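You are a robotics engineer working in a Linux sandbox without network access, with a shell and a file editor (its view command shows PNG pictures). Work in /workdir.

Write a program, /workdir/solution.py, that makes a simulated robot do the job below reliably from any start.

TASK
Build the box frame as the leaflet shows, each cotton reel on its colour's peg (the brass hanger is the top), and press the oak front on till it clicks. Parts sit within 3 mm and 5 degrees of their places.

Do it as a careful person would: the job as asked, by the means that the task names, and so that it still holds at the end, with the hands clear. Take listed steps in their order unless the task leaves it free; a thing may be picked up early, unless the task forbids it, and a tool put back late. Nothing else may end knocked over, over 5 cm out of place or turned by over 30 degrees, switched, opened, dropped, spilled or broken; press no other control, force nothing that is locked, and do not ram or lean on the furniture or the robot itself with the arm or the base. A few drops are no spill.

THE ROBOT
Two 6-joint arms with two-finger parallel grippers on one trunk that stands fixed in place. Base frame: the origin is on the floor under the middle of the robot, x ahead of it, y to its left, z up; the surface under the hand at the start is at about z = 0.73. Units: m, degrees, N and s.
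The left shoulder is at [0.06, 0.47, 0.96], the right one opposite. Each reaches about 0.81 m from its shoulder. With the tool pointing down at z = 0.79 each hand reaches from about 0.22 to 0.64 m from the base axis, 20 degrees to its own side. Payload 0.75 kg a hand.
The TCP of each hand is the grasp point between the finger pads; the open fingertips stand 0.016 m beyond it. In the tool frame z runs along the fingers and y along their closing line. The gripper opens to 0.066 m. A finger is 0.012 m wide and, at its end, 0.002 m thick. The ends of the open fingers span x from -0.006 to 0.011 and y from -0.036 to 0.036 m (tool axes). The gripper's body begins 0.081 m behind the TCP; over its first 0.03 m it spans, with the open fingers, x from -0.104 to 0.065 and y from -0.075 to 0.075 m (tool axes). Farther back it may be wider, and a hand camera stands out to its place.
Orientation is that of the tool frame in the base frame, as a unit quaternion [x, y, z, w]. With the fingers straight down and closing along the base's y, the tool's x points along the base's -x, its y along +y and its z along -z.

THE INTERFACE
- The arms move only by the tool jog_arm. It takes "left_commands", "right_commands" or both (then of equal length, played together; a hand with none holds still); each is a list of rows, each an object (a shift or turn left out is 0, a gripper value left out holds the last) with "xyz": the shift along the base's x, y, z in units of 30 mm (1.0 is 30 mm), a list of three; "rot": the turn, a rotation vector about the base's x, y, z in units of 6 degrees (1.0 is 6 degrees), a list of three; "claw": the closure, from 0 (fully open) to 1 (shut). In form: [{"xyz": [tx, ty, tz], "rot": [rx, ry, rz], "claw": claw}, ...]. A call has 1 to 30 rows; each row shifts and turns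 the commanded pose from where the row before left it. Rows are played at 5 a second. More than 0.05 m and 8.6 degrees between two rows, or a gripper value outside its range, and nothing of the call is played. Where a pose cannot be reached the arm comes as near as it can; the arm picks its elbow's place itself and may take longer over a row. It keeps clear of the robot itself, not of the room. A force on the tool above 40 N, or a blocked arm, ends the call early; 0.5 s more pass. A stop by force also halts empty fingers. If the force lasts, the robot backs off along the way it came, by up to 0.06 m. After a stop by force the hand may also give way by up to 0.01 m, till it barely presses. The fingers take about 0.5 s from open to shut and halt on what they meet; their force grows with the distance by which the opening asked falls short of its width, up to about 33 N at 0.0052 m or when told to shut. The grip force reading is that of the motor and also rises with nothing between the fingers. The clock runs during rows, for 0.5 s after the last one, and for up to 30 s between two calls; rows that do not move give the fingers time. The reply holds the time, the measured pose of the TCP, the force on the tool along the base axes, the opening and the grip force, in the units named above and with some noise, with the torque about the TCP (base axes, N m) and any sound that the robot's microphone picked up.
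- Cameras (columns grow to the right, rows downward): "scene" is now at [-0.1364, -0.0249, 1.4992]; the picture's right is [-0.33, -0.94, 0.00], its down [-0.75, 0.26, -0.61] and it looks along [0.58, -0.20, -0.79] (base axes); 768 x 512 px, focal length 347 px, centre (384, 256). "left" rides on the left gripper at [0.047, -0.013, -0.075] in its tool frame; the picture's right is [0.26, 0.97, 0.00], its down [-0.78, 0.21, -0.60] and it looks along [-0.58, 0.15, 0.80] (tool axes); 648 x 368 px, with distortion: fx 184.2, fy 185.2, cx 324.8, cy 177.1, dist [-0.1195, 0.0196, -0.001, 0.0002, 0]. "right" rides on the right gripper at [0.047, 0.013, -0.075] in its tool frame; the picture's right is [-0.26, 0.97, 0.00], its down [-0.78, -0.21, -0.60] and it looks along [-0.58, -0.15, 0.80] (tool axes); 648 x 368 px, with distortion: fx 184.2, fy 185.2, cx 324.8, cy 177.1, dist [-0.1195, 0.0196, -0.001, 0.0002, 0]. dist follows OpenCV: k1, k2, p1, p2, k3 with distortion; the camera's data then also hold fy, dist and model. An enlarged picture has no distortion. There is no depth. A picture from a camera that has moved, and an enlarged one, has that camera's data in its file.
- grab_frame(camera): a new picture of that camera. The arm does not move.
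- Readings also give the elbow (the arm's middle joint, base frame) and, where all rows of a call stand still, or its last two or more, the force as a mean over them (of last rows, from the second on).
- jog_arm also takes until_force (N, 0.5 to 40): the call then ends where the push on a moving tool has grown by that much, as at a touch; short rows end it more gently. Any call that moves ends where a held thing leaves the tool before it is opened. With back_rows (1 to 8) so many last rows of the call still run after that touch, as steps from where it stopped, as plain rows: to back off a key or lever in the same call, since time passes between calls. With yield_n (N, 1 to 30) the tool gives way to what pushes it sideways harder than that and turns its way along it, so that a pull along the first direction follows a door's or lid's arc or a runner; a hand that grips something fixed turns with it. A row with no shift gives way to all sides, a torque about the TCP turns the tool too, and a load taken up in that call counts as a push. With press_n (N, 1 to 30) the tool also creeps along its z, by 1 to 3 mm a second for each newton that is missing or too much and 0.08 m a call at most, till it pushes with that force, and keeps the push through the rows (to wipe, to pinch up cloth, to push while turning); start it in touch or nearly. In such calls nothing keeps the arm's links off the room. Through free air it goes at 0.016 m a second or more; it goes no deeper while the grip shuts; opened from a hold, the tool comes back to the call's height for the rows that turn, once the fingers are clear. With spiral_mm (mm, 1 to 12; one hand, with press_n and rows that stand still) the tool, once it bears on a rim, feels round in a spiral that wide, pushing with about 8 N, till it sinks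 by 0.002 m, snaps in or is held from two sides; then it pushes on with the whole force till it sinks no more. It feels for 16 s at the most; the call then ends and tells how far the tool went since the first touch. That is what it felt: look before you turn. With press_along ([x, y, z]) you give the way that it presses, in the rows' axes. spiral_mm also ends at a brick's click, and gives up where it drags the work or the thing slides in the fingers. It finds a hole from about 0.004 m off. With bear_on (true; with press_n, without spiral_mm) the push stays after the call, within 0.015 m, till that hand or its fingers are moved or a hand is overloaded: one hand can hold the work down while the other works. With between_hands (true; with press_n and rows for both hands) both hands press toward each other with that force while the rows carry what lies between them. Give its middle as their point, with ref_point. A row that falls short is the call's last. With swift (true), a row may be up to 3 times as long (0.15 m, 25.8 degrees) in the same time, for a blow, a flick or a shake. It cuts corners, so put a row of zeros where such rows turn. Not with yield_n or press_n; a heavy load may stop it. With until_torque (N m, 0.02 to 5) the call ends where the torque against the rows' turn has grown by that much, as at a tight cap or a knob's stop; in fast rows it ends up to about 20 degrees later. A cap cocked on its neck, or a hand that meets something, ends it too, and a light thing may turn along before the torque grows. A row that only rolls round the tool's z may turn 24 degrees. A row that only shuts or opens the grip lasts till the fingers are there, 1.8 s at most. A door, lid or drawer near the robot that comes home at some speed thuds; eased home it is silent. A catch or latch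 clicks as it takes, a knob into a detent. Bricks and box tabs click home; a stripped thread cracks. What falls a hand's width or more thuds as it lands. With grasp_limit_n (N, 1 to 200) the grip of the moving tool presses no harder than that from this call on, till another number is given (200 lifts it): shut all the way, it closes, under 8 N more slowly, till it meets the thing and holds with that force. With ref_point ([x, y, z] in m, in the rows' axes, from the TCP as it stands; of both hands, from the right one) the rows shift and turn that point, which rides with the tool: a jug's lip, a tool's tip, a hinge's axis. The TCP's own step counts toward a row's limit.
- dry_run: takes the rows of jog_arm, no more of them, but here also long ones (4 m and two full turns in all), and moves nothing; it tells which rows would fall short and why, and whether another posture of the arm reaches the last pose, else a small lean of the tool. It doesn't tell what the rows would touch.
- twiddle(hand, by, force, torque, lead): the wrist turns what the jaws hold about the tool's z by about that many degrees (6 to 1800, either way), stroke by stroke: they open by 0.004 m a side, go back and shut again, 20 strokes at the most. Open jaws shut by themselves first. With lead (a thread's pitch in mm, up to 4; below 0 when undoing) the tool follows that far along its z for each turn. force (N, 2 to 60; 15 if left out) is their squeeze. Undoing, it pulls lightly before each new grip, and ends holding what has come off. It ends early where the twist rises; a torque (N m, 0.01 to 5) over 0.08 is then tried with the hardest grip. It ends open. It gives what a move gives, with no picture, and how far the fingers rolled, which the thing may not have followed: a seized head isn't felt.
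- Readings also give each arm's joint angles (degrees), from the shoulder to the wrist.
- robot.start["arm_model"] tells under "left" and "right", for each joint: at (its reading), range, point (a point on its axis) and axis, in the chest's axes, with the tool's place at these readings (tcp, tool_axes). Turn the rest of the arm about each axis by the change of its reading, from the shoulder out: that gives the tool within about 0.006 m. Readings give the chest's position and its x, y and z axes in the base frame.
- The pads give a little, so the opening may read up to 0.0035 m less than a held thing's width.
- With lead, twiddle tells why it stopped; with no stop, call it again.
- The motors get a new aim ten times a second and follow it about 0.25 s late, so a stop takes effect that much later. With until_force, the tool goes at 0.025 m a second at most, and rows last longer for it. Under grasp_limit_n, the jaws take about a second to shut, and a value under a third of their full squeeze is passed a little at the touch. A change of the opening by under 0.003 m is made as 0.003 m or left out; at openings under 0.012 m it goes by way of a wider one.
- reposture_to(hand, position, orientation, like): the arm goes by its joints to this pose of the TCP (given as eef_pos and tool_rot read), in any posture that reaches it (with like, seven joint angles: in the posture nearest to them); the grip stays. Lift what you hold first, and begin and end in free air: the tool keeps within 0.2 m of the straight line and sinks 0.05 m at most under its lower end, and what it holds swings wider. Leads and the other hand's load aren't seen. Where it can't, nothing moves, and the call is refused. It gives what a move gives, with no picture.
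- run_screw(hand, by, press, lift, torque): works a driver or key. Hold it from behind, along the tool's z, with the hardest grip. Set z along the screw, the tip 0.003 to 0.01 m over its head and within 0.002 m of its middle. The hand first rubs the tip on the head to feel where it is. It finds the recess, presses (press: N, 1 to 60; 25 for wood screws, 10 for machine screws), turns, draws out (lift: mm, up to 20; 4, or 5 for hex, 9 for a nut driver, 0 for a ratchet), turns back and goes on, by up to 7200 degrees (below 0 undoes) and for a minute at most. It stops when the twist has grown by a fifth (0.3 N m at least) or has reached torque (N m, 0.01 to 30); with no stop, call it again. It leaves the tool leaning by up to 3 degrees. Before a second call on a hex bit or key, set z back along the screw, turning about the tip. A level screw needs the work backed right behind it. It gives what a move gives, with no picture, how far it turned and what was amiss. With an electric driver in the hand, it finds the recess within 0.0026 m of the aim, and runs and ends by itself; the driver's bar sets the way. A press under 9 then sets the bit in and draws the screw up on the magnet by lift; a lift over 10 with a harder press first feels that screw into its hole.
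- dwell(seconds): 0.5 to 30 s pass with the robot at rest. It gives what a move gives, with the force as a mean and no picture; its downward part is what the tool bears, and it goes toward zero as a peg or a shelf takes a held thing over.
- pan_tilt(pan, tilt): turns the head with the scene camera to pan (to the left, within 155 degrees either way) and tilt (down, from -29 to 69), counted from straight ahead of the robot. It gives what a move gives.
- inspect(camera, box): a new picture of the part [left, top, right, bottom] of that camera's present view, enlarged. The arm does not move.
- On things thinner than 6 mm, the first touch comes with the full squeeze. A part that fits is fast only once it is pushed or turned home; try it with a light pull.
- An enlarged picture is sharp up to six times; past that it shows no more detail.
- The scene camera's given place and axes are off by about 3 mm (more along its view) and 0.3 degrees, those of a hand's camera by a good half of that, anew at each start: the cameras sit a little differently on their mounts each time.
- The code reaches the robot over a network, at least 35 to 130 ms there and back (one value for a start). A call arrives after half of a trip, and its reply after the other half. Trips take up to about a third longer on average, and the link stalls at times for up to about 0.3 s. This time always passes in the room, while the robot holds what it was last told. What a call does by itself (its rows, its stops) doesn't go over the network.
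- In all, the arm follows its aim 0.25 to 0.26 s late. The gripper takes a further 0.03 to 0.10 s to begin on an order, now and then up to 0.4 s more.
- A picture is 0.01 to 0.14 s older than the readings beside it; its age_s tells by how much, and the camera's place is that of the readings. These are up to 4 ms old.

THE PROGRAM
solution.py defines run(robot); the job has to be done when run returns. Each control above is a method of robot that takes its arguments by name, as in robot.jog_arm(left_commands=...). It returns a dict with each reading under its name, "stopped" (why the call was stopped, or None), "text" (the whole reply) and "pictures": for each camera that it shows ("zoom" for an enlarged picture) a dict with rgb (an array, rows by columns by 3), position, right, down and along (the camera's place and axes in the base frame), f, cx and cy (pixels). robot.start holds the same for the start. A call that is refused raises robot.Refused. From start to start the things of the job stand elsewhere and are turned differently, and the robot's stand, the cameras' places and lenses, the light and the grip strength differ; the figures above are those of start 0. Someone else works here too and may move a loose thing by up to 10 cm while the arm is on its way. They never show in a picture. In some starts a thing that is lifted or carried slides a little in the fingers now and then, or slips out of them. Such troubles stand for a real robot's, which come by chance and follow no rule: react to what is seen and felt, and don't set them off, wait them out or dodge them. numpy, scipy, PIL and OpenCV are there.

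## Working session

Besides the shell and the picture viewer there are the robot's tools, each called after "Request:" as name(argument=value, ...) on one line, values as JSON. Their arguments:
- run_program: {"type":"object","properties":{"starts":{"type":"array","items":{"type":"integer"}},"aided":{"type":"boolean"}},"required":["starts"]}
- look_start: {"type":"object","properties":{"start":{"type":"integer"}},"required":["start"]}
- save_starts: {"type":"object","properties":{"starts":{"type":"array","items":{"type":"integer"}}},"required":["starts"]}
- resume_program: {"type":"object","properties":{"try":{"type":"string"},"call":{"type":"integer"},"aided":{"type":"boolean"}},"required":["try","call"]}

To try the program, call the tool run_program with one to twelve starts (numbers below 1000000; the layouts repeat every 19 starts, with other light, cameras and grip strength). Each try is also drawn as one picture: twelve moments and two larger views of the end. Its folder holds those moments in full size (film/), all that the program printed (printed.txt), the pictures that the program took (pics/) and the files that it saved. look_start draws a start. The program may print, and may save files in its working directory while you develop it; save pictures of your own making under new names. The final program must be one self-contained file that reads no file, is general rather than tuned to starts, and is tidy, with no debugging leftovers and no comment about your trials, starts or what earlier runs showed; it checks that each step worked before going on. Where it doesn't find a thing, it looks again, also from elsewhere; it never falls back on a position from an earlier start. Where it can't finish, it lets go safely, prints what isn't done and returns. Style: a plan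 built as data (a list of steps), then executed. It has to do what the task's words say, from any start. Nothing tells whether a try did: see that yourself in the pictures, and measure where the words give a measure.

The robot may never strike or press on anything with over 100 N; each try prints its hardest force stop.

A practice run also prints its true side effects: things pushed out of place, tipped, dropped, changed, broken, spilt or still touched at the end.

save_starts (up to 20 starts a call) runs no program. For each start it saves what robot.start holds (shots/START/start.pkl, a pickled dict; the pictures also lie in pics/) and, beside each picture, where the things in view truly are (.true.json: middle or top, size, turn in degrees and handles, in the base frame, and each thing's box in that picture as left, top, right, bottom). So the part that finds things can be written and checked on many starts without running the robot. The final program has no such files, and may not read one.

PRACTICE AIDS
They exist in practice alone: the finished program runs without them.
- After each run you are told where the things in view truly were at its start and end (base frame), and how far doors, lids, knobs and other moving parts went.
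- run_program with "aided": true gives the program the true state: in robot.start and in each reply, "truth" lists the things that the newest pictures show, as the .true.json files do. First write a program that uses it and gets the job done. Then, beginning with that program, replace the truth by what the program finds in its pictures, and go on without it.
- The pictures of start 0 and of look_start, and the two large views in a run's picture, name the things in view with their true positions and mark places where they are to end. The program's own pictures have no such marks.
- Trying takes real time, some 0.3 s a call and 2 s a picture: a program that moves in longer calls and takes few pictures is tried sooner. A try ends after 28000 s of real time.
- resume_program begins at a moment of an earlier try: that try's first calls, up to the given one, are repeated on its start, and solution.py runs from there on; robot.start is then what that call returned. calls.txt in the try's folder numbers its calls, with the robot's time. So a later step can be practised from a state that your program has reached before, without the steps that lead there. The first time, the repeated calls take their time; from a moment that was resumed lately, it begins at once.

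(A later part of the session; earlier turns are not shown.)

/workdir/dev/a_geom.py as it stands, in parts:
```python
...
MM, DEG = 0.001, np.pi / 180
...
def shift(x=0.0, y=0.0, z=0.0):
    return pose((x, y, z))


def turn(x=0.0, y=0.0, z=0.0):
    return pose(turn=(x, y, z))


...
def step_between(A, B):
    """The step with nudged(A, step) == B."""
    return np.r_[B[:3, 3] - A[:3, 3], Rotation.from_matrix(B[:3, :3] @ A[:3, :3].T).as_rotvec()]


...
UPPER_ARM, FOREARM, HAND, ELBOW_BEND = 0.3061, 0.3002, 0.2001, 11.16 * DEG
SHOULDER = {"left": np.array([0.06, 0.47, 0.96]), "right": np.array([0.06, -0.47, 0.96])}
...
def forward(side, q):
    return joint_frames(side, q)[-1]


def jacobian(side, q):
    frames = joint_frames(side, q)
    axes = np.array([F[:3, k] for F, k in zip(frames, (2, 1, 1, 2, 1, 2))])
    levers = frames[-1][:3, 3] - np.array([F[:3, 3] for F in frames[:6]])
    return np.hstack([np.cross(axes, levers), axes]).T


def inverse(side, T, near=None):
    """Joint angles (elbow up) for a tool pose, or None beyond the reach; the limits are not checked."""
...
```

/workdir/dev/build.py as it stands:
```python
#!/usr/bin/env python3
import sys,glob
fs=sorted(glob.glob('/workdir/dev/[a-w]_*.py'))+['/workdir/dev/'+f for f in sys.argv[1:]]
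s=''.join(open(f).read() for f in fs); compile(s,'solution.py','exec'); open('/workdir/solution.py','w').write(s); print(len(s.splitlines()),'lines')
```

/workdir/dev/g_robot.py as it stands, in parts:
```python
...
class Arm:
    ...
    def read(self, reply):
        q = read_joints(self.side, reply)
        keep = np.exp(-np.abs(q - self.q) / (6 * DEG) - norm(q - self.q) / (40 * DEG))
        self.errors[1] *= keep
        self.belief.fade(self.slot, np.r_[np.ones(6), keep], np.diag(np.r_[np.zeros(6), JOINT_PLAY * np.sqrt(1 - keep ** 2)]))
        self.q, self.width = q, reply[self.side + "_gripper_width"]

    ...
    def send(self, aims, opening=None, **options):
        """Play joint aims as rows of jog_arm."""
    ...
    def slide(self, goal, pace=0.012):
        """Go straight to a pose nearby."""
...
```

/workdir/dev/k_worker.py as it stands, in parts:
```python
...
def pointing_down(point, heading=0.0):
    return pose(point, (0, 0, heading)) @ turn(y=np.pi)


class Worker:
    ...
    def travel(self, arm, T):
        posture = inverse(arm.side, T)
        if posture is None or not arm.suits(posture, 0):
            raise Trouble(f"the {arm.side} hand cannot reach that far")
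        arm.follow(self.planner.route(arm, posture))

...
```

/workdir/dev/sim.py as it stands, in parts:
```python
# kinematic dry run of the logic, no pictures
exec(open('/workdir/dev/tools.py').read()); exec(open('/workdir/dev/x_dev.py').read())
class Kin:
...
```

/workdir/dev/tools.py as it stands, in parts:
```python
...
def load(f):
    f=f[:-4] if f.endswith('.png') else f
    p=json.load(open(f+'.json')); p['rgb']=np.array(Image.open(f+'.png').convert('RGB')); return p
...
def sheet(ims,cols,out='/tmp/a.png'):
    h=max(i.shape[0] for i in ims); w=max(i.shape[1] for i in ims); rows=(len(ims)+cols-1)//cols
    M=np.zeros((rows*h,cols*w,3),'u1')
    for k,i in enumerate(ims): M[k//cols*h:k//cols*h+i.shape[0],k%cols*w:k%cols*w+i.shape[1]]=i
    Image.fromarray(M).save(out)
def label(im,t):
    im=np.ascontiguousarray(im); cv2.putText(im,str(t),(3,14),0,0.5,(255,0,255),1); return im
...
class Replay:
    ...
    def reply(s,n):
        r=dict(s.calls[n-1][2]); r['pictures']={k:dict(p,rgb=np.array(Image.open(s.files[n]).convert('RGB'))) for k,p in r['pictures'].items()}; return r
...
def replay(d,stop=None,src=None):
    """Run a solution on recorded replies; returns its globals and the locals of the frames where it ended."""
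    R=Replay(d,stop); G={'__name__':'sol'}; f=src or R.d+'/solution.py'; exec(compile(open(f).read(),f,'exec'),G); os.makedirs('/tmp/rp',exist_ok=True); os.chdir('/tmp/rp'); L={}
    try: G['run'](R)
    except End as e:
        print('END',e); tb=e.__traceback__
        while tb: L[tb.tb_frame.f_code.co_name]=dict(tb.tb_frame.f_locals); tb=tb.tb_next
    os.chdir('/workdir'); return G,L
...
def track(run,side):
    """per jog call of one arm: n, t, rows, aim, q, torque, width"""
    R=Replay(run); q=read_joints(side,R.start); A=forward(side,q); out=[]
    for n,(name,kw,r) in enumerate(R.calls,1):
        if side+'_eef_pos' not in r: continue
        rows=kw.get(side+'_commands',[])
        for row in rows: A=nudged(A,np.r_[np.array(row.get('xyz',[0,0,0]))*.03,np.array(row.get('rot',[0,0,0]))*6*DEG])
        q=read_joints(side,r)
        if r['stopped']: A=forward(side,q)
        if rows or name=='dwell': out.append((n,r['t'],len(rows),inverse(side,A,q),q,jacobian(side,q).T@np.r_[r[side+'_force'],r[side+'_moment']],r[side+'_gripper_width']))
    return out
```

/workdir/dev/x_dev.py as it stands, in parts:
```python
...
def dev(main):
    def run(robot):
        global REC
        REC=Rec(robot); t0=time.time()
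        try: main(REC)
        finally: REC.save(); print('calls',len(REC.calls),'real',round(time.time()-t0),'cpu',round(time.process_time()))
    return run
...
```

```bash
cd /workdir && python3 - <<'E'
import re
s=open('/workdir/dev/tools.py').read()
s=s.replace("jacobian(side,q).T@np.r_[r[side+'_force'],r[side+'_moment']],r[side+'_gripper_width']))","jacobian(side,q).T@np.r_[r[side+'_force'],np.cross(-HAND*forward(side,q)[:3,2],r[side+'_force'])],r[side+'_gripper_width'],A,r))")
open('/workdir/dev/tools.py','w').write(s)
E
cat > /tmp/r.py <<'E'
exec(open('/workdir/dev/tools.py').read())
f=lambda v,p=2:' '.join(f'{x:6.{p}f}' for x in v)
for side in ('left','right'):
  T=track('014',side)
  for b in T[:14]:
    M=forward(side,b[4]); s=step_between(M,b[7]); print(b[0],f(s*U,1),'tool',f(M[:3,:3].T@s[3:]/DEG),'q',f(b[4]/DEG,0),'tau',f(b[5][:3]),b[8][side+'_moment'])
from scipy.optimize import least_squares
def es(x): return np.array([inverse('right',shift(*x[:3]*MM)@b[7]@turn(*x[3:6]*DEG),b[4])-b[4] for b in T])/DEG
tau=np.array([b[5] for b in T]); tau[:,3:]=0
o=least_squares(lambda x:(es(x)-tau*np.r_[x[6:9],0,0,0])[1:60].ravel(),np.r_[np.zeros(6),.7,.7,.7]); print(o.x); E=es(o.x)
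for a,b,e,e0 in list(zip(T,T[1:],E[1:],E))[:62]:
    print(f'{b[0]:3d} {b[2]:2d} cmd',f((b[4]-a[4])/DEG+e-e0),'| dq',f((b[4]-a[4])/DEG),'| e',f(e),'| tau',f(b[5][:3]*o.x[6:9]))
E
python3 /tmp/r.py
```

```text
1   -3.9    1.2   -3.2    0.9   -0.2    0.0 tool  -0.92  -0.24  -0.02 q      3    -22    108     -1     95      3 tau  -0.22   2.61  -1.33 [0.1, -0.29, 0.05]
11    0.2    0.2   -8.2    1.4   -0.0   -0.0 tool  -1.14   0.74  -0.00 q    -33     11    112     -0     57      1 tau   0.49  -1.62  -1.57 [0.09, 0.26, 0.04]
13    3.6   -1.2   -5.2    0.4   -1.3    0.1 tool  -1.30   0.23  -0.06 q    -31     12    110     -5     58     56 tau  -0.35  -1.33   1.45 [0.1, 0.05, -0.03]
15    2.0   -1.1    4.1   -0.6   -0.6    0.2 tool   0.87  -0.15  -0.19 q    -31     11    112     -4     55    -65 tau   0.21   2.71  -1.20 [-0.05, 0.14, 0.01]
17   -1.4    0.6    0.3    1.0   -1.0   -0.3 tool  -0.93  -1.03   0.41 q      5    -23    108     -6     93     -1 tau  -0.41   2.09   2.07 [0.08, -0.29, 0.08]
2   -4.0   -0.3   -2.3   -0.8   -0.3   -0.2 tool   0.81  -0.29   0.16 q     -3    -22    108      1     95     -3 tau   0.41   2.54  -1.06 [-0.08, -0.38, -0.06]
18    3.8    5.8   -0.1    0.0   -1.0    0.2 tool   0.72  -0.69  -0.17 q     48     33     77     -0     70      0 tau  -0.35  -2.12   1.66 [-0.24, 0.31, -0.02]
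20    3.2    4.6    0.8    0.3   -0.1   -0.3 tool  -0.28  -0.01   0.36 q     50     34     76     -5     70     63 tau   0.18  -1.82   1.58 [0.11, 0.01, -0.01]
22    3.4    2.5    0.3    0.3   -1.7   -0.0 tool   1.72   0.21   0.08 q     49     34     74     -2     72    -57 tau   0.46  -1.19   2.49 [0.24, -0.32, 0.03]
24    3.1    2.7    0.1    0.3   -1.7   -0.0 tool   1.75   0.19   0.11 q     49     35     74     -2     72    -58 tau   0.29  -1.59   0.89 [-0.09, 0.0, 0.0]
25   -1.4   -0.7   -8.2   -1.0    0.7    0.4 tool   0.83   0.96  -0.31 q     -6     11    132    -11     50    -14 tau   0.12  -1.65  -2.04 [0.02, 0.36, -0.11]
27    5.9   -0.2   -5.4   -1.1   -0.2    0.2 tool   1.15   0.13   0.07 q     -6     17    132    -12     45    -13 tau   0.06  -1.53   1.87 [0.02, 0.19, -0.01]
28    9.2   -0.3    1.5   -1.2   -1.7    0.2 tool   1.64  -1.24   0.26 q     -6     18    131    -12     45    -13 tau  -0.22   1.60   2.23 [0.04, -0.08, 0.01]
30    0.1    0.3   -6.9   -0.8    0.3    0.2 tool   0.73   0.53  -0.00 q     -5     22    131    -13     41    -11 tau  -0.20  -1.88  -1.76 [0.01, 0.41, -0.08]
31   -1.5    0.4   -6.9   -1.0    0.7    0.2 tool   0.85   0.94  -0.06 q     -6     22    131    -12     41    -12 tau   0.60  -1.39  -2.05 [-0.09, 0.43, 0.02]
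32   -2.4    0.5   -6.6   -1.0    1.1    0.2 tool   0.69   1.30  -0.04 q     -6     22    131    -13     41    -12 tau  -0.15  -0.97  -1.29 [0.1, -0.36, -0.06]
33   -2.4    0.5   -6.5   -1.0    1.1    0.1 tool   0.66   1.29  -0.01 q     -6     22    131    -13     41    -12 tau   0.21  -1.11  -0.98 [0.02, -0.24, 0.03]
34    9.1   -0.7    3.8   -1.5   -1.6   -0.1 tool   1.78  -1.08   0.67 q     -6     12    131    -11     51    -14 tau   0.15   3.05   2.65 [-0.05, -0.38, 0.06]
35    2.6    3.7    2.6    1.4   -1.7    0.5 tool   1.82   1.44  -0.02 q     45     47     57    -14     69   -120 tau  -0.08  -1.42   2.13 [0.34, -0.22, 0.05]
[ 0.03  0.03  1.62 -1.04 -0.82 -0.08 -0.15 -0.48 -0.22]
 18 26 cmd  51.76  57.04 -32.48  -0.93 -24.38   3.21 | dq  51.41  55.37 -30.51  -0.98 -24.26   3.33 | e  -0.01   0.21  -0.67   0.33  -1.04  -0.38 | tau   0.05   1.02  -0.37
 20 11 cmd   1.63  -0.02  -1.12  -5.02  -0.72  63.98 | dq   1.51   0.30  -1.55  -4.52  -0.57  63.18 | e   0.11  -0.11  -0.25  -0.17  -1.18   0.43 | tau  -0.03   0.87  -0.35
 22 20 cmd  -1.08   1.08  -2.15   2.74   3.24 -121.56 | dq  -0.80   0.90  -1.89   2.41   2.52 -120.89 | e  -0.17   0.07  -0.51   0.16  -0.47  -0.25 | tau  -0.07   0.57  -0.56
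 24  3 cmd   0.00   0.00   0.00   0.00   0.00  -0.00 | dq  -0.04   0.02  -0.08   0.00   0.09  -0.08 | e  -0.13   0.05  -0.43   0.16  -0.56  -0.17 | tau  -0.04   0.76  -0.20
 25 29 cmd -54.96 -22.30  58.68  -9.24 -23.33  43.37 | dq -54.85 -23.35  57.92  -8.99 -22.67  43.55 | e  -0.24   1.09   0.32  -0.09  -1.22  -0.35 | tau  -0.02   0.79   0.46
 27  4 cmd   0.33   6.23  -1.06  -0.66  -4.06   1.43 | dq   0.11   6.33   0.03  -0.75  -4.36   1.07 | e  -0.02   0.99  -0.76  -0.00  -0.92   0.01 | tau  -0.01   0.73  -0.42
 28  2 cmd   0.03  -1.58  -0.19   0.09  -0.08   0.32 | dq   0.01   0.07  -0.48   0.05   0.04   0.34 | e   0.01  -0.66  -0.47   0.04  -1.04  -0.02 | tau   0.03  -0.77  -0.50
 30  3 cmd   0.01   5.80   0.55  -0.73  -4.34   0.90 | dq   0.21   4.23   0.04  -0.92  -4.21   1.19 | e  -0.20   0.92   0.03   0.22  -1.17  -0.31 | tau   0.03   0.90   0.40
 31  2 cmd  -0.25   0.13   0.16   0.14  -0.06  -0.06 | dq  -0.42   0.10   0.05   0.41  -0.31  -0.39 | e  -0.03   0.95   0.15  -0.04  -0.92   0.03 | tau  -0.09   0.67   0.46
 32  2 cmd   0.23   0.06   0.08  -0.25   0.45   0.00 | dq   0.25   0.00   0.19  -0.38   0.01   0.10 | e  -0.05   1.00   0.04   0.09  -0.48  -0.07 | tau   0.02   0.47   0.29
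 33  3 cmd   0.00   0.00   0.00  -0.00   0.00   0.00 | dq   0.02   0.02   0.00  -0.05  -0.02   0.02 | e  -0.07   0.98   0.04   0.13  -0.47  -0.09 | tau  -0.03   0.53   0.22
 34  9 cmd   0.01 -11.44  -1.40   1.55  10.64  -1.77 | dq  -0.12  -9.56  -0.65   1.76  10.63  -2.30 | e   0.06  -0.89  -0.70  -0.08  -0.46   0.44 | tau  -0.02  -1.46  -0.59
 35 30 cmd  50.74  35.56 -73.83  -2.86  17.46 -106.38 | dq  50.70  34.61 -73.71  -2.84  17.23 -105.82 | e   0.10   0.05  -0.81  -0.10  -0.23  -0.13 | tau   0.01   0.68  -0.48
 36  8 cmd   9.40   9.20 -10.92  -1.14  -2.31 -18.72 | dq   9.45   9.11 -11.70  -1.10  -2.02 -18.67 | e   0.05   0.14  -0.02  -0.14  -0.52  -0.17 | tau  -0.06   1.30   0.45
 39  3 cmd  -0.93  -3.84   5.81   0.89  -5.69  -1.39 | dq  -0.80  -1.08   5.60   0.99  -5.41  -1.74 | e  -0.08  -2.63   0.18  -0.24  -0.80   0.18 | tau  -0.02  -1.71   0.29
 40  2 cmd  -0.02  -0.70  -1.09  -0.50   0.02   0.29 | dq   0.04  -0.62  -0.46  -0.67  -0.27   0.52 | e  -0.14  -2.70  -0.45  -0.07  -0.51  -0.05 | tau  -0.15  -2.01  -0.15
 41  4 cmd  -0.05   3.07   2.22   0.06  -3.30   0.59 | dq  -0.10   0.27   1.55   0.09  -2.91   0.51 | e  -0.10   0.10   0.22  -0.11  -0.90   0.03 | tau  -0.04   1.30   0.46
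 42  2 cmd  -0.01   0.82   0.30   0.35  -0.60   0.04 | dq  -0.01   0.53   1.10   0.11  -1.43   0.20 | e  -0.10   0.39  -0.58   0.13  -0.07  -0.13 | tau  -0.02   1.20   0.27
 43  2 cmd  -0.00   0.23   0.02  -0.17  -0.24   0.03 | dq   0.02   0.31  -0.01  -0.01  -0.02   0.03 | e  -0.12   0.31  -0.55  -0.03  -0.29  -0.13 | tau  -0.07   1.13   0.34
 44  2 cmd  -0.01   0.05  -0.23  -0.15  -0.16   0.01 | dq  -0.07   0.27   0.03   0.09   0.04  -0.14 | e  -0.06   0.08  -0.81  -0.27  -0.49   0.03 | tau  -0.01   1.01  -0.20
 45  2 cmd   0.10  -1.54  -0.67  -0.13  -0.13   0.17 | dq   0.00   0.01  -0.29  -0.33  -0.12   0.21 | e   0.04  -1.48  -1.19  -0.07  -0.50  -0.01 | tau   0.04  -0.64  -0.40
 46  2 cmd   0.08  -0.11  -0.06  -0.02   0.45   0.00 | dq   0.02  -0.01   0.01  -0.08   0.01   0.08 | e   0.10  -1.58  -1.26  -0.01  -0.06  -0.09 | tau   0.06  -0.92  -0.17
 47  2 cmd   0.08  -0.08  -0.06   0.01   0.09  -0.03 | dq   0.01   0.00  -0.00   0.00  -0.00   0.00 | e   0.16  -1.66  -1.31  -0.01   0.04  -0.13 | tau   0.00  -1.15  -0.24
 48  2 cmd   0.07  -0.06  -0.05   0.00   0.09  -0.04 | dq   0.08   0.02  -0.30   0.03   0.12   0.01 | e   0.15  -1.75  -1.06  -0.04   0.01  -0.17 | tau   0.15  -1.27  -0.57
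 49  2 cmd   0.00  -0.00   0.00   0.01   0.20  -0.09 | dq   0.06   0.01  -0.01  -0.02  -0.00   0.09 | e   0.10  -1.76  -1.05  -0.01   0.21  -0.35 | tau   0.10  -1.37  -0.04
 50  2 cmd  -0.11  -0.00   0.01   0.01   0.20  -0.15 | dq  -0.01  -0.01  -0.19   0.29   0.59  -0.80 | e  -0.01  -1.74  -0.85  -0.29  -0.18   0.31 | tau   0.05  -1.06  -0.21
 51  2 cmd  -0.08   0.42  -0.00  -0.03  -0.43   0.42 | dq   0.01   0.00  -0.00  -0.20   0.02   0.52 | e  -0.10  -1.32  -0.85  -0.12  -0.63   0.20 | tau   0.02  -0.56  -0.42
 54  2 cmd  -0.10   1.20   0.13  -0.04  -0.02  -0.11 | dq  -0.09   0.00   0.01  -0.08  -0.50  -0.00 | e  -0.10  -0.12  -0.73  -0.08  -0.15   0.09 | tau  -0.01   0.89   0.28
 55  2 cmd  -0.02   0.20   0.39  -0.01   0.65  -0.04 | dq  -0.05   0.01   0.01  -0.02   0.52   0.07 | e  -0.07   0.07  -0.36  -0.07  -0.01  -0.02 | tau  -0.05   0.39   0.18
 56  2 cmd   0.10   0.11   0.05  -0.01  -0.17  -0.09 | dq  -0.02  -0.00   0.02   0.04  -0.01   0.14 | e   0.04   0.18  -0.32  -0.12  -0.18  -0.25 | tau  -0.04   0.85   0.34
 57  2 cmd   0.06   0.11   0.04  -0.04  -0.16  -0.28 | dq   0.00  -0.01   0.44  -0.01  -0.34  -0.22 | e   0.10   0.30  -0.72  -0.15   0.00  -0.31 | tau   0.03   0.68   0.34
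 58  2 cmd   0.04   0.01  -0.17  -0.04  -0.10   0.04 | dq  -0.02   0.19   0.05   0.00   0.13  -0.11 | e   0.16   0.12  -0.94  -0.18  -0.23  -0.17 | tau   0.02   0.79  -0.45
 59  2 cmd   0.06  -1.45  -0.66  -0.05  -0.51   0.11 | dq   0.03   0.09  -0.85   0.15   0.13  -0.33 | e   0.19  -1.42  -0.76  -0.38  -0.86   0.28 | tau  -0.00  -0.28  -0.15
 60  2 cmd   0.01   0.10   0.15  -0.03   0.24   0.30 | dq   0.03   0.04   0.23  -0.06  -0.70   0.33 | e   0.17  -1.35  -0.84  -0.35   0.08   0.25 | tau  -0.01  -0.76   0.32
 61  2 cmd   0.00  -0.14   0.04  -0.07   0.92   0.04 | dq  -0.04  -0.02  -0.04   0.08   1.16  -0.09 | e   0.21  -1.48  -0.76  -0.50  -0.15   0.38 | tau   0.03  -0.77  -0.50
 62  2 cmd   0.03  -0.02  -0.20  -0.13  -0.54   0.07 | dq   0.09   0.00  -0.09  -0.39  -0.40   0.51 | e   0.15  -1.51  -0.86  -0.24  -0.30  -0.06 | tau   0.01  -0.75  -0.09
 63  2 cmd   0.03   0.00   0.01   0.13   0.47  -0.27 | dq  -0.01   0.01  -0.04   0.18   0.17  -0.53 | e   0.19  -1.52  -0.81  -0.29   0.00   0.20 | tau   0.01  -1.01  -0.39
 64  4 cmd   0.00   1.67   0.14  -0.07  -0.81   0.13 | dq   0.08   0.01   0.04  -0.29  -0.51   0.44 | e   0.11   0.14  -0.71  -0.07  -0.29  -0.12 | tau   0.05   1.40   0.20
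 65  4 cmd   0.00   0.35   0.10  -0.05  -0.44   0.10 | dq   0.02   0.04   0.11  -0.07  -0.56   0.18 | e   0.09   0.46  -0.72  -0.05  -0.17  -0.20 | tau   0.01   1.02   0.27
 66  2 cmd   0.06   0.53  -1.74  -0.03   2.93  -0.03 | dq   0.02   0.86  -1.61   0.08   3.05  -0.53 | e   0.12   0.13  -0.85  -0.15  -0.29   0.30 | tau   0.02   0.90  -0.30
 67  2 cmd  -0.02  -0.91  -0.24   0.29  -0.36  -0.03 | dq   0.00  -0.01   0.00   0.22  -0.28   0.02 | e   0.10  -0.78  -1.09  -0.09  -0.37   0.24 | tau  -0.07   0.23   0.02
 68  2 cmd  -0.09  -0.21  -0.09   0.06  -0.02  -0.10 | dq   0.01  -0.00  -0.54   0.10   0.15  -0.01 | e   0.00  -0.98  -0.64  -0.13  -0.53   0.15 | tau   0.03  -0.20  -0.44
 69  2 cmd  -0.06  -0.08   0.24   0.07   0.19  -0.19 | dq  -0.00   0.01   0.08  -0.02  -0.23  -0.03 | e  -0.06  -1.08  -0.48  -0.04  -0.11  -0.02 | tau   0.01  -0.12   0.41
 70  2 cmd  -0.06  -0.11   0.21   0.06   0.65  -0.16 | dq  -0.09  -0.00   0.02   0.14   0.45  -0.36 | e  -0.03  -1.18  -0.29  -0.12   0.10   0.18 | tau   0.03  -0.79   0.06
 73  2 cmd  -0.07  -0.02   0.10  -0.04  -0.04   0.04 | dq  -0.05  -0.03   0.28  -0.03  -0.01  -0.01 | e  -0.06  -1.17  -0.47  -0.13   0.06   0.22 | tau  -0.05  -0.83   0.25
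 74  2 cmd  -0.01  -0.08  -0.03  -0.06  -0.51   0.11 | dq  -0.01   0.02   0.08  -0.01   0.08   0.21 | e  -0.06  -1.27  -0.59  -0.18  -0.53   0.12 | tau  -0.03  -0.74  -0.45
 75  2 cmd   0.01  -0.10  -0.15  -0.12  -0.29  -0.09 | dq   0.00  -0.00   0.00   0.01  -0.22  -0.03 | e  -0.05  -1.37  -0.74  -0.32  -0.60   0.06 | tau  -0.08  -0.37  -0.06
 76  2 cmd  -0.00  -0.11  -0.06  -0.09  -0.15  -0.04 | dq  -0.05  -0.01  -0.00   0.02   0.00   0.02 | e  -0.00  -1.47  -0.80  -0.42  -0.75  -0.00 | tau  -0.00  -0.58  -0.40
 77  2 cmd   0.11  -0.10  -0.05  -0.08  -0.15  -0.06 | dq   0.01  -0.01  -0.05  -0.23  -0.76   0.02 | e   0.10  -1.55  -0.79  -0.27  -0.13  -0.09 | tau   0.02  -0.92   0.32
 78  2 cmd   0.06  -0.09   0.14   0.11   0.73  -0.01 | dq   0.03   0.03  -0.04   0.01   0.88  -0.13 | e   0.13  -1.67  -0.61  -0.17  -0.28   0.04 | tau   0.05  -0.99  -0.38
 79  2 cmd   0.04  -0.08  -0.03   0.09  -0.53   0.13 | dq   0.01   0.01  -0.01  -0.00  -0.31   0.13 | e   0.15  -1.77  -0.64  -0.08  -0.50   0.04 | tau   0.07  -1.06  -0.26
 80  2 cmd   0.03  -0.09   0.01   0.06   0.06  -0.01 | dq   0.05  -0.00   0.00   0.02   0.00   0.02 | e   0.13  -1.86  -0.63  -0.03  -0.45   0.02 | tau   0.04  -1.37  -0.38
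 81  2 cmd  -0.03  -0.09   0.01   0.04   0.04  -0.03 | dq   0.00   0.00   0.00   0.00   0.00   0.00 | e   0.09  -1.95  -0.63   0.01  -0.41  -0.01 | tau   0.04  -1.50  -0.42
 82  2 cmd  -0.03  -0.09   0.01   0.04   0.04  -0.03 | dq   0.00   0.01  -0.01   0.00  -0.01   0.00 | e   0.06  -2.05  -0.60   0.04  -0.36  -0.04 | tau   0.12  -1.60  -0.34
 83  2 cmd  -0.03  -0.09   0.01   0.03   0.08  -0.03 | dq   0.00   0.00   0.00   0.00   0.00   0.00 | e   0.03  -2.14  -0.59   0.07  -0.28  -0.07 | tau   0.03  -1.53  -0.31
 84  2 cmd  -0.03  -0.09   0.01   0.03   0.07  -0.03 | dq  -0.01  -0.02  -0.01   0.03   0.10  -0.01 | e   0.01  -2.21  -0.57   0.08  -0.31  -0.08 | tau   0.04  -1.54  -0.35
 85  4 cmd   0.00   1.77   0.14  -0.06  -0.61   0.12 | dq  -0.03  -0.04   0.06   0.23  -0.14  -0.04 | e   0.04  -0.40  -0.49  -0.22  -0.77   0.08 | tau   0.01   0.41  -0.45
 86  4 cmd   0.00   0.34   0.11  -0.07  -0.44   0.10 | dq  -0.01   0.01  -0.01  -0.00  -0.01  -0.00 | e   0.04  -0.07  -0.37  -0.28  -1.21   0.18 | tau  -0.00   1.29  -0.03
 87  2 cmd   0.10   1.13  -2.22   0.17   4.01  -0.41 | dq   0.04   0.71  -1.47   0.14   2.63  -0.18 | e   0.11   0.36  -1.12  -0.25   0.17  -0.04 | tau   0.09   1.27  -0.24
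 88  3 cmd  -0.06  -2.35   3.31  -0.52  -4.11   0.50 | dq  -0.01  -0.21   1.97  -0.38  -3.54   0.13 | e   0.05  -1.78   0.22  -0.38  -0.41   0.33 | tau  -0.05  -1.16   0.33
 89  2 cmd   0.02  -0.54  -0.89  -0.02   0.87   0.15 | dq   0.03   0.01  -0.02  -0.11   0.10   0.30 | e   0.03  -2.34  -0.66  -0.28   0.37   0.18 | tau   0.04  -2.50  -0.23
 90  2 cmd   0.01  -0.56  -0.21  -0.01   0.45  -0.04 | dq   0.02  -0.12  -0.50   0.03   1.29  -0.05 | e   0.02  -2.78  -0.36  -0.33  -0.48   0.19 | tau   0.02  -2.39  -0.61
```

```bash
cd /workdir && cat >> dev/x_dev.py <<'E'
def _names(G):
    d={'C:'+k:v for k,v in G.items() if isinstance(v,type) and v.__module__==G['Arm'].__module__}
    d.update({'K:'+k:v for k,v in G.items() if isinstance(v,(G['Kind'],G['Body']))}); d.update({'P:'+s.name:s.kind for s in G['PLAN'] if 'reel' in s.name}); return d
def dump_state(w,path,G=None):
    G=G or globals(); ids={id(v):k for k,v in _names(G).items()}; ids[id(w.bench.robot)]='robot'
    class P(pickle.Pickler):
        def persistent_id(s,o): return 'none' if isinstance(o,np.ndarray) and o.ndim==3 and o.shape[0]>300 else ids.get(id(o))
    os.makedirs(os.path.dirname(path),exist_ok=True); P(open(path,'wb')).dump(w)
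def load_state(robot,path):
    d=_names(globals()); d['robot']=robot; d['none']=None
    class Q(pickle.Unpickler):
        def persistent_load(s,k): return d[k]
    return Q(open(path,'rb')).load()
E
cat > /tmp/r.py <<'E'
exec(open('/workdir/dev/tools.py').read()); exec(open('/workdir/dev/x_dev.py').read())
G,L=replay('014',stop=63); dump_state(L['main']['w'],'/workdir/runs/014_start5/state/63.pkl',G)
E
python3 /tmp/r.py; ls -la runs/014_start5/state
cat > dev/x_joint.py <<'E'
def main(robot):
    w=load_state(robot,'/workdir/runs/014_start5/state/63.pkl'); b=w.bench; a=b.right; rng=np.random.default_rng(0)
    a.aim=a.q+np.array([.1,-1.5,-.8,-.2,0,.2])*DEG; D=[]
    def go(tag,aims):
        a.send(aims); D.append((tag,a.aim.copy(),a.q.copy(),b.reply['t']))
    a.slide(shift(z=0.07)@a.T)
    for P in range(2):
        if P: w.travel(a,pointing_down((0.36,-0.2,0.86)))
        c=a.aim.copy(); tri=lambda k,p:abs((k+p/4)%p-p/2)-p/4
        for k in range(56): go(f'A{P}',[c-np.array([.05*tri(k,24),-.2*tri(k,44),.12*tri(k,28),.07*tri(k,24),.09*tri(k,32),.08*tri(k,28)])*DEG])
        A=np.array([.5,2.5,1.2,.8,1,.8])*DEG
        for k in range(12):
            g=c+rng.normal(size=6)*.5*DEG; go(f'B{P}',[g+A*s for s in (1,1,-.8,-.8,.6,.6,-.45,-.45,.3,.3,-.2,-.2,.1,0)])
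        for k in range(12):
            g=c+rng.normal(size=6)*.5*DEG; go(f'C{P}',[g-A*[1,1.8,1.5,1,1,1]*s for s in (1.3,1.3,1,.8,.6,.4,.2,0,0)])
        for k in range(12):
            g=c+rng.normal(size=6)*.5*DEG; go(f'D{P}',[g+A*s for s in (1,-.9,.8,-.7,.6,-.5,.4,-.3,.2,-.1,0)])
    pickle.dump(D,open('D.pkl','wb'))
run=dev(main)
E
dev/build.py x_dev.py x_joint.py
```

```text
calls 63 real 27 cpu 36
END call 64 jog_arm
total 292
drwxr-xr-x 2 agent agent   4096 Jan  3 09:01 .
drwxr-xr-x 6 agent agent   4096 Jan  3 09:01 ..
-rw-r--r-- 1 agent agent 287693 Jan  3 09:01 63.pkl
1463 lines
```

Request:
resume_program(try="014_start5", call=63)

```text
start 5: the program crashed; ended at 161 s after 58 calls; force stops 0; side effects: rf reel red is still touched; picture: runs/015_start5/film.png
truly, at the start (base frame, m): box frame back middle [0.435, -0.069, 0.749], turned -87.0 degrees; long lining strip middle [0.443, 0.125, 0.757], turned 15.0 degrees; long lining strip middle [0.434, 0.16, 0.757], turned 15.0 degrees; short lining strip middle [0.424, 0.195, 0.757], turned 15.0 degrees; short lining strip middle [0.415, 0.23, 0.757], turned 15.0 degrees; long divider middle [0.406, 0.265, 0.752], turned 15.0 degrees; long divider middle [0.397, 0.299, 0.752], turned 15.0 degrees; short divider middle [0.387, 0.334, 0.752], turned 15.0 degrees; short divider middle [0.378, 0.369, 0.752], turned 15.0 degrees; red cotton reel middle [0.304, -0.527, 0.744], turned -116.0 degrees; orange cotton reel middle [0.322, -0.39, 0.744], turned -97.0 degrees; yellow cotton reel middle [0.263, -0.313, 0.744], turned -82.0 degrees; green cotton reel middle [0.239, -0.472, 0.744], turned -102.0 degrees; blue cotton reel middle [0.249, -0.228, 0.744], turned -122.0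 degrees; purple cotton reel middle [0.322, -0.272, 0.744], turned -89.0 degrees; pink cotton reel middle [0.255, -0.358, 0.744], turned 1.0 degrees
truly, at the end (base frame, m): box frame back middle [0.435, -0.069, 0.749], turned -87.0 degrees; long lining strip middle [0.443, 0.125, 0.757], turned 15.0 degrees; long lining strip middle [0.434, 0.16, 0.757], turned 15.0 degrees; short lining strip middle [0.424, 0.195, 0.757], turned 15.0 degrees; short lining strip middle [0.415, 0.23, 0.757], turned 15.0 degrees; long divider middle [0.406, 0.265, 0.752], turned 15.0 degrees; long divider middle [0.397, 0.299, 0.752], turned 15.0 degrees; short divider middle [0.387, 0.334, 0.752], turned 15.0 degrees; short divider middle [0.378, 0.369, 0.752], turned 15.0 degrees; red cotton reel middle [0.473, 0.008, 0.878], turned 68.0 degrees; orange cotton reel middle [0.322, -0.39, 0.744], turned -97.0 degrees; yellow cotton reel middle [0.263, -0.313, 0.744], turned -82.0 degrees; green cotton reel middle [0.239, -0.472, 0.744], turned -102.0 degrees; blue cotton reel middle [0.249, -0.228, 0.744], turned -122.0 degrees; purple cotton reel middle [0.322, -0.272, 0.744], turned -89.0 degrees; pink cotton reel middle [0.255, -0.358, 0.744], turned 1.0 degrees
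calls 57 real 27 cpu 1
Traceback (most recent call last):
  File "solution.py", line 1415, in run
    try: main(REC)
         ~~~~^^^^^
  File "solution.py", line 1457, in main
    g=c+rng.normal(size=6)*.5*DEG; go(f'B{P}',[g+A*s for s in (1,1,-.8,-.8,.6,.6,-.45,-.45,.3,.3,-.2,-.2,.1,0)])
                                   ~~^^^^^^^^^^^^^^^^^^^^^^^^^^^^^^^^^^^^^^^^^^^^^^^^^^^^^^^^^^^^^^^^^^^^^^^^^^^
  File "solution.py", line 1449, in go
    a.send(aims); D.append((tag,a.aim.copy(),a.q.copy(),b.reply['t']))
    ~~~~~~^^^^^^
  File "solution.py", line 779, in send
    reply = self.robot.jog_arm(**{self.side + "_commands": rows}, **options)
  File "solution.py", line 1389, in f
    r=getattr(s.r,name)(**kw); s.calls.append((name,kw,{**r,'pictures':{k:{a:b for a,b in p.items() if a!='rgb'} for k,p in r['pictures'].items()}}))
Refused: row 1 steps farther than a row can; nothing moved
```

```bash
cd /workdir && python3 - <<'E'
s=open('dev/x_joint.py').read()
s=s.replace("A=np.array([.5,2.5,1.2,.8,1,.8])*DEG","A=np.array([.5,2.0,-1.1,.8,.9,.8])*DEG; go('x',[c])").replace("g=c+rng.normal(size=6)*.5*DEG","g=c+rng.uniform(-1,1,size=6)*.5*DEG").replace("(1.3,1.3,1,","(.6,1.3,1.3,1,")
open('dev/x_joint.py','w').write(s)
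E
dev/build.py x_dev.py x_joint.py
```

```text
1463 lines
```

Request:
resume_program(try="014_start5", call=63)

```text
start 5: the program ran to its end; ended at 425 s after 189 calls; force stops 0; side effects: rf reel red is still touched; picture: runs/016_start5/film.png
truly, at the start (base frame, m): box frame back middle [0.435, -0.069, 0.749], turned -87.0 degrees; long lining strip middle [0.443, 0.125, 0.757], turned 15.0 degrees; long lining strip middle [0.434, 0.16, 0.757], turned 15.0 degrees; short lining strip middle [0.424, 0.195, 0.757], turned 15.0 degrees; short lining strip middle [0.415, 0.23, 0.757], turned 15.0 degrees; long divider middle [0.406, 0.265, 0.752], turned 15.0 degrees; long divider middle [0.397, 0.299, 0.752], turned 15.0 degrees; short divider middle [0.387, 0.334, 0.752], turned 15.0 degrees; short divider middle [0.378, 0.369, 0.752], turned 15.0 degrees; red cotton reel middle [0.304, -0.527, 0.744], turned -116.0 degrees; orange cotton reel middle [0.322, -0.39, 0.744], turned -97.0 degrees; yellow cotton reel middle [0.263, -0.313, 0.744], turned -82.0 degrees; green cotton reel middle [0.239, -0.472, 0.744], turned -102.0 degrees; blue cotton reel middle [0.249, -0.228, 0.744], turned -122.0 degrees; purple cotton reel middle [0.322, -0.272, 0.744], turned -89.0 degrees; pink cotton reel middle [0.255, -0.358, 0.744], turned 1.0 degrees
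truly, at the end (base frame, m): box frame back middle [0.435, -0.069, 0.749], turned -87.0 degrees; long lining strip middle [0.443, 0.125, 0.757], turned 15.0 degrees; long lining strip middle [0.434, 0.16, 0.757], turned 15.0 degrees; short lining strip middle [0.424, 0.195, 0.757], turned 15.0 degrees; short lining strip middle [0.415, 0.23, 0.757], turned 15.0 degrees; long divider middle [0.406, 0.265, 0.752], turned 15.0 degrees; long divider middle [0.397, 0.299, 0.752], turned 15.0 degrees; short divider middle [0.387, 0.334, 0.752], turned 15.0 degrees; short divider middle [0.378, 0.369, 0.752], turned 15.0 degrees; red cotton reel middle [0.358, -0.201, 0.853], turned -130.0 degrees; orange cotton reel middle [0.322, -0.39, 0.744], turned -97.0 degrees; yellow cotton reel middle [0.263, -0.313, 0.744], turned -82.0 degrees; green cotton reel middle [0.239, -0.472, 0.744], turned -102.0 degrees; blue cotton reel middle [0.249, -0.228, 0.744], turned -122.0 degrees; purple cotton reel middle [0.322, -0.272, 0.744], turned -89.0 degrees; pink cotton reel middle [0.255, -0.358, 0.744], turned 1.0 degrees
calls 189 real 182 cpu 1
```

```bash
cd /workdir && cat > /tmp/r.py <<'E'
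exec(open('/workdir/dev/tools.py').read())
D=pickle.load(open('runs/016_start5/D.pkl','rb')); ims=[]
def plot(x,y,t,W=300):
    im=np.full((W,W,3),255,'u1'); r=max(np.ptp(x),np.ptp(y))*1.1; p=np.c_[(x-(x.max()+x.min())/2)/r*W+W/2,W/2-(y-(y.max()+y.min())/2)/r*W].astype(np.int32)
    cv2.polylines(im,[p],False,(150,150,150)); [cv2.circle(im,tuple(map(int,q)),2,(int(255*k/len(p)),0,255-int(255*k/len(p))),-1) for k,q in enumerate(p)]; return label(im,f'{t} range {r:.2f}')
for P in range(2):
    A=np.array([d[1] for d in D if d[0]==f'A{P}'])/DEG; Q=np.array([d[2] for d in D if d[0]==f'A{P}'])/DEG
    ims+=[plot(A[:,j],Q[:,j],f'P{P} j{j+1}') for j in range(6)]
    for t in 'BCD':
        e=np.array([d[1]-d[2] for d in D if d[0]==f'{t}{P}']); J=jacobian('right',Q[0]*DEG); print(t,P,e.mean(0)/DEG,e.std(0)/DEG,(e@J.T).std(0)*U)
sheet(ims,6)
E
python3 /tmp/r.py
```

```text
B 0 [-0.04 -1.17 -0.38 -0.15 -0.47  0.09] [0.04 0.21 0.18 0.1  0.22 0.19] [0.5  0.71 2.48 0.22 0.18 0.15]
C 0 [ 0.12  0.18 -0.76 -0.09 -0.23  0.12] [0.06 0.18 0.28 0.11 0.21 0.17] [0.46 0.32 0.6  0.09 0.12 0.12]
D 0 [-0.04 -1.28 -0.2  -0.22 -0.52  0.02] [0.04 0.31 0.19 0.13 0.23 0.12] [0.38 0.69 3.14 0.26 0.18 0.11]
B 1 [-0.13 -0.61  0.15  0.18 -1.26 -0.29] [0.06 0.09 0.11 0.09 0.11 0.14] [0.55 0.38 0.47 0.09 0.07 0.15]
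C 1 [ 0.06  0.4  -0.29  0.12 -1.07  0.06] [0.07 0.05 0.1  0.07 0.12 0.15] [0.41 0.38 0.38 0.06 0.06 0.14]
D 1 [-0.06 -0.85  0.27  0.17 -1.38 -0.14] [0.05 0.22 0.08 0.11 0.06 0.16] [0.6  0.42 1.55 0.17 0.2  0.13]
```

View /tmp/a.png

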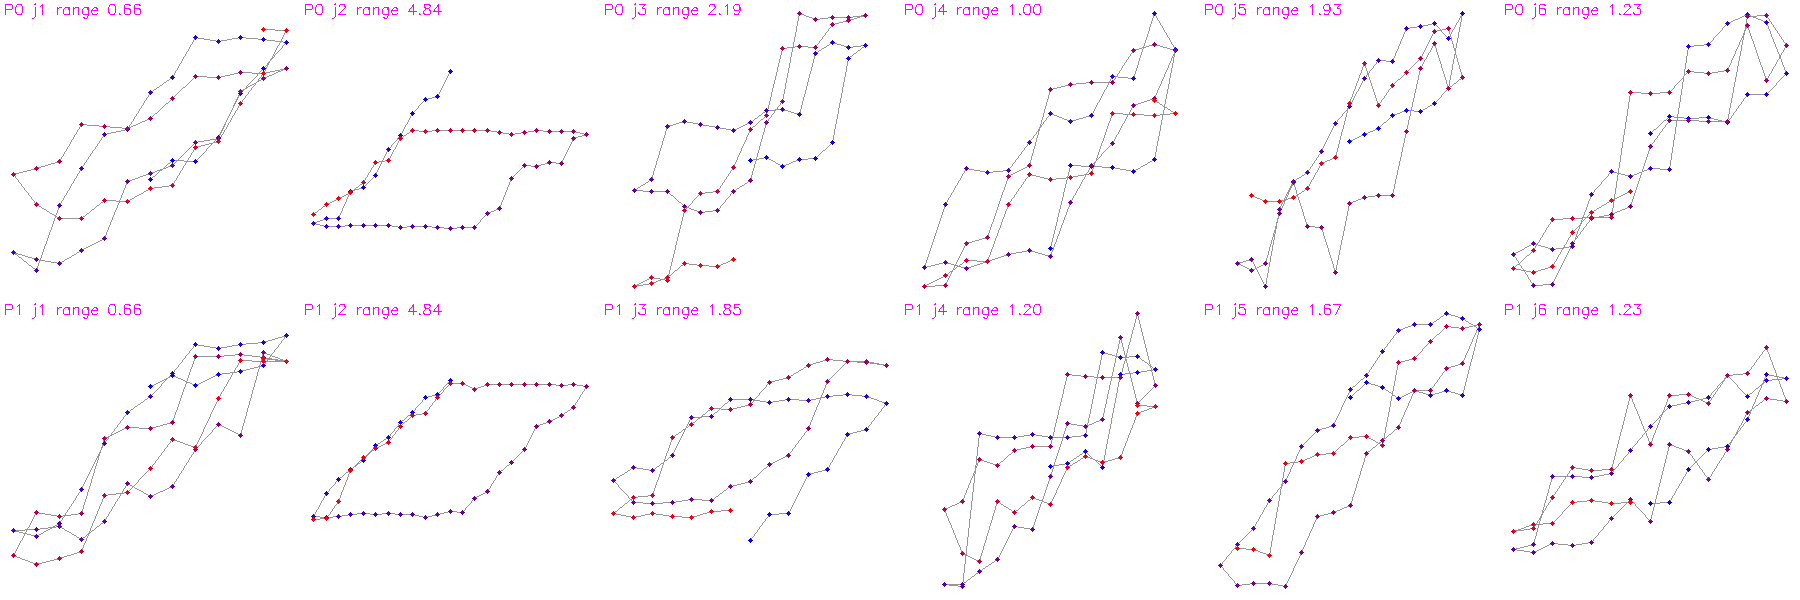

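```bash
cd /workdir && sed -i 's/R=Replay(run); q=read_joints(side,R.start); A=forward(side,q); out=\[\]/R=Replay(run); q=read_joints(side,R.start); A=forward(side,q-np.array([0,.5,.5,0,0,0])*(q[1]+q[2]+q[4]-np.pi)); out=[]/' dev/tools.py && ls runs && cat > /tmp/r.py <<'E'
exec(open('/workdir/dev/tools.py').read())
f=lambda v,p=2:' '.join(f'{x:6.{p}f}' for x in v)
for run in sorted(os.listdir('runs')):
  if not os.path.exists(f'runs/{run}/rec.pkl'): continue
  try: R=Replay(run)
  except Exception as e: continue
  if R.start['t']>0: continue
  for side in SHOULDER:
    try: T=track(run,side)
    except Exception as e: print(run,'x'); continue
    T=[t for t in T if t[3] is not None]
    if len(T)<12: continue
    Q=np.array([t[4] for t in T]); E=np.array([t[3]-t[4] for t in T])/DEG; dq=np.diff(Q,axis=0)/DEG; Q=Q[1:]; E=E[1:]
    l3=np.sin(Q[:,1]+Q[:,2]); l2=0.3*(np.sin(Q[:,1]+ELBOW_BEND)+l3)
    print(run,side,len(T),f(np.percentile(l2,[0,100])))
    for j in range(6):
        m=np.abs(dq[:,j])>0.6; s=np.sign(dq[m,j]); X=np.c_[np.ones(m.sum()),s]
        if j==1: X=np.c_[X,l2[m]-.4,s*(l2[m]-.4)]
        c=np.linalg.lstsq(X,E[m,j],rcond=None)[0]; print('   j',j+1,m.sum(),f(c),'res',f([(E[m,j]-X@c).std()]),end=';' if j!=2 else '\n')
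    print()
E
python3 /tmp/r.py
```

```text
002_start1
003_start0
004_start0
005_start0
006_start18
006_start3
006_start5
007_start24
007_start3
008_start3
009_start5
010_start5
011_start5
012_start5
013_start24
014_start5
015_start5
016_start5
010_start5 right 30   0.48   0.51
   j 1 5   0.01   0.18 res   0.17;   j 2 7 -98.87  99.51 909.57 -912.41 res   0.45;   j 3 7  -0.76   0.19 res   0.44
   j 4 6   0.14   0.11 res   0.37;   j 5 9   0.21   0.11 res   0.28;   j 6 6   0.04   0.08 res   0.26;
012_start5 right 78   0.24   0.48
   j 1 4   0.14   0.19 res   0.13;   j 2 16  -1.35   1.92 -10.15   8.89 res   0.37;   j 3 10  -0.26   0.45 res   0.30
   j 4 27  -0.49   0.02 res   0.59;   j 5 18   0.17   0.13 res   0.27;   j 6 31   0.48  -0.21 res   0.79;
013_start24 right 135   0.47   0.54
   j 1 5   0.04   0.20 res   0.08;   j 2 23  -3.13   1.91  23.70 -10.27 res   0.79;   j 3 13  -0.12   0.46 res   0.29
   j 4 8  -0.12  -0.07 res   0.44;   j 5 27  -0.40   0.25 res   0.41;   j 6 17   0.25   0.05 res   0.21;
014_start5 right 97   0.30   0.57
   j 1 7   0.07   0.02 res   0.12;   j 2 13  -0.53   0.82  -7.88   3.85 res   0.41;   j 3 17   0.10   0.49 res   0.57
   j 4 12  -0.29  -0.05 res   0.24;   j 5 26  -0.87   0.10 res   0.47;   j 6 12   0.38   0.09 res   0.36;
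```

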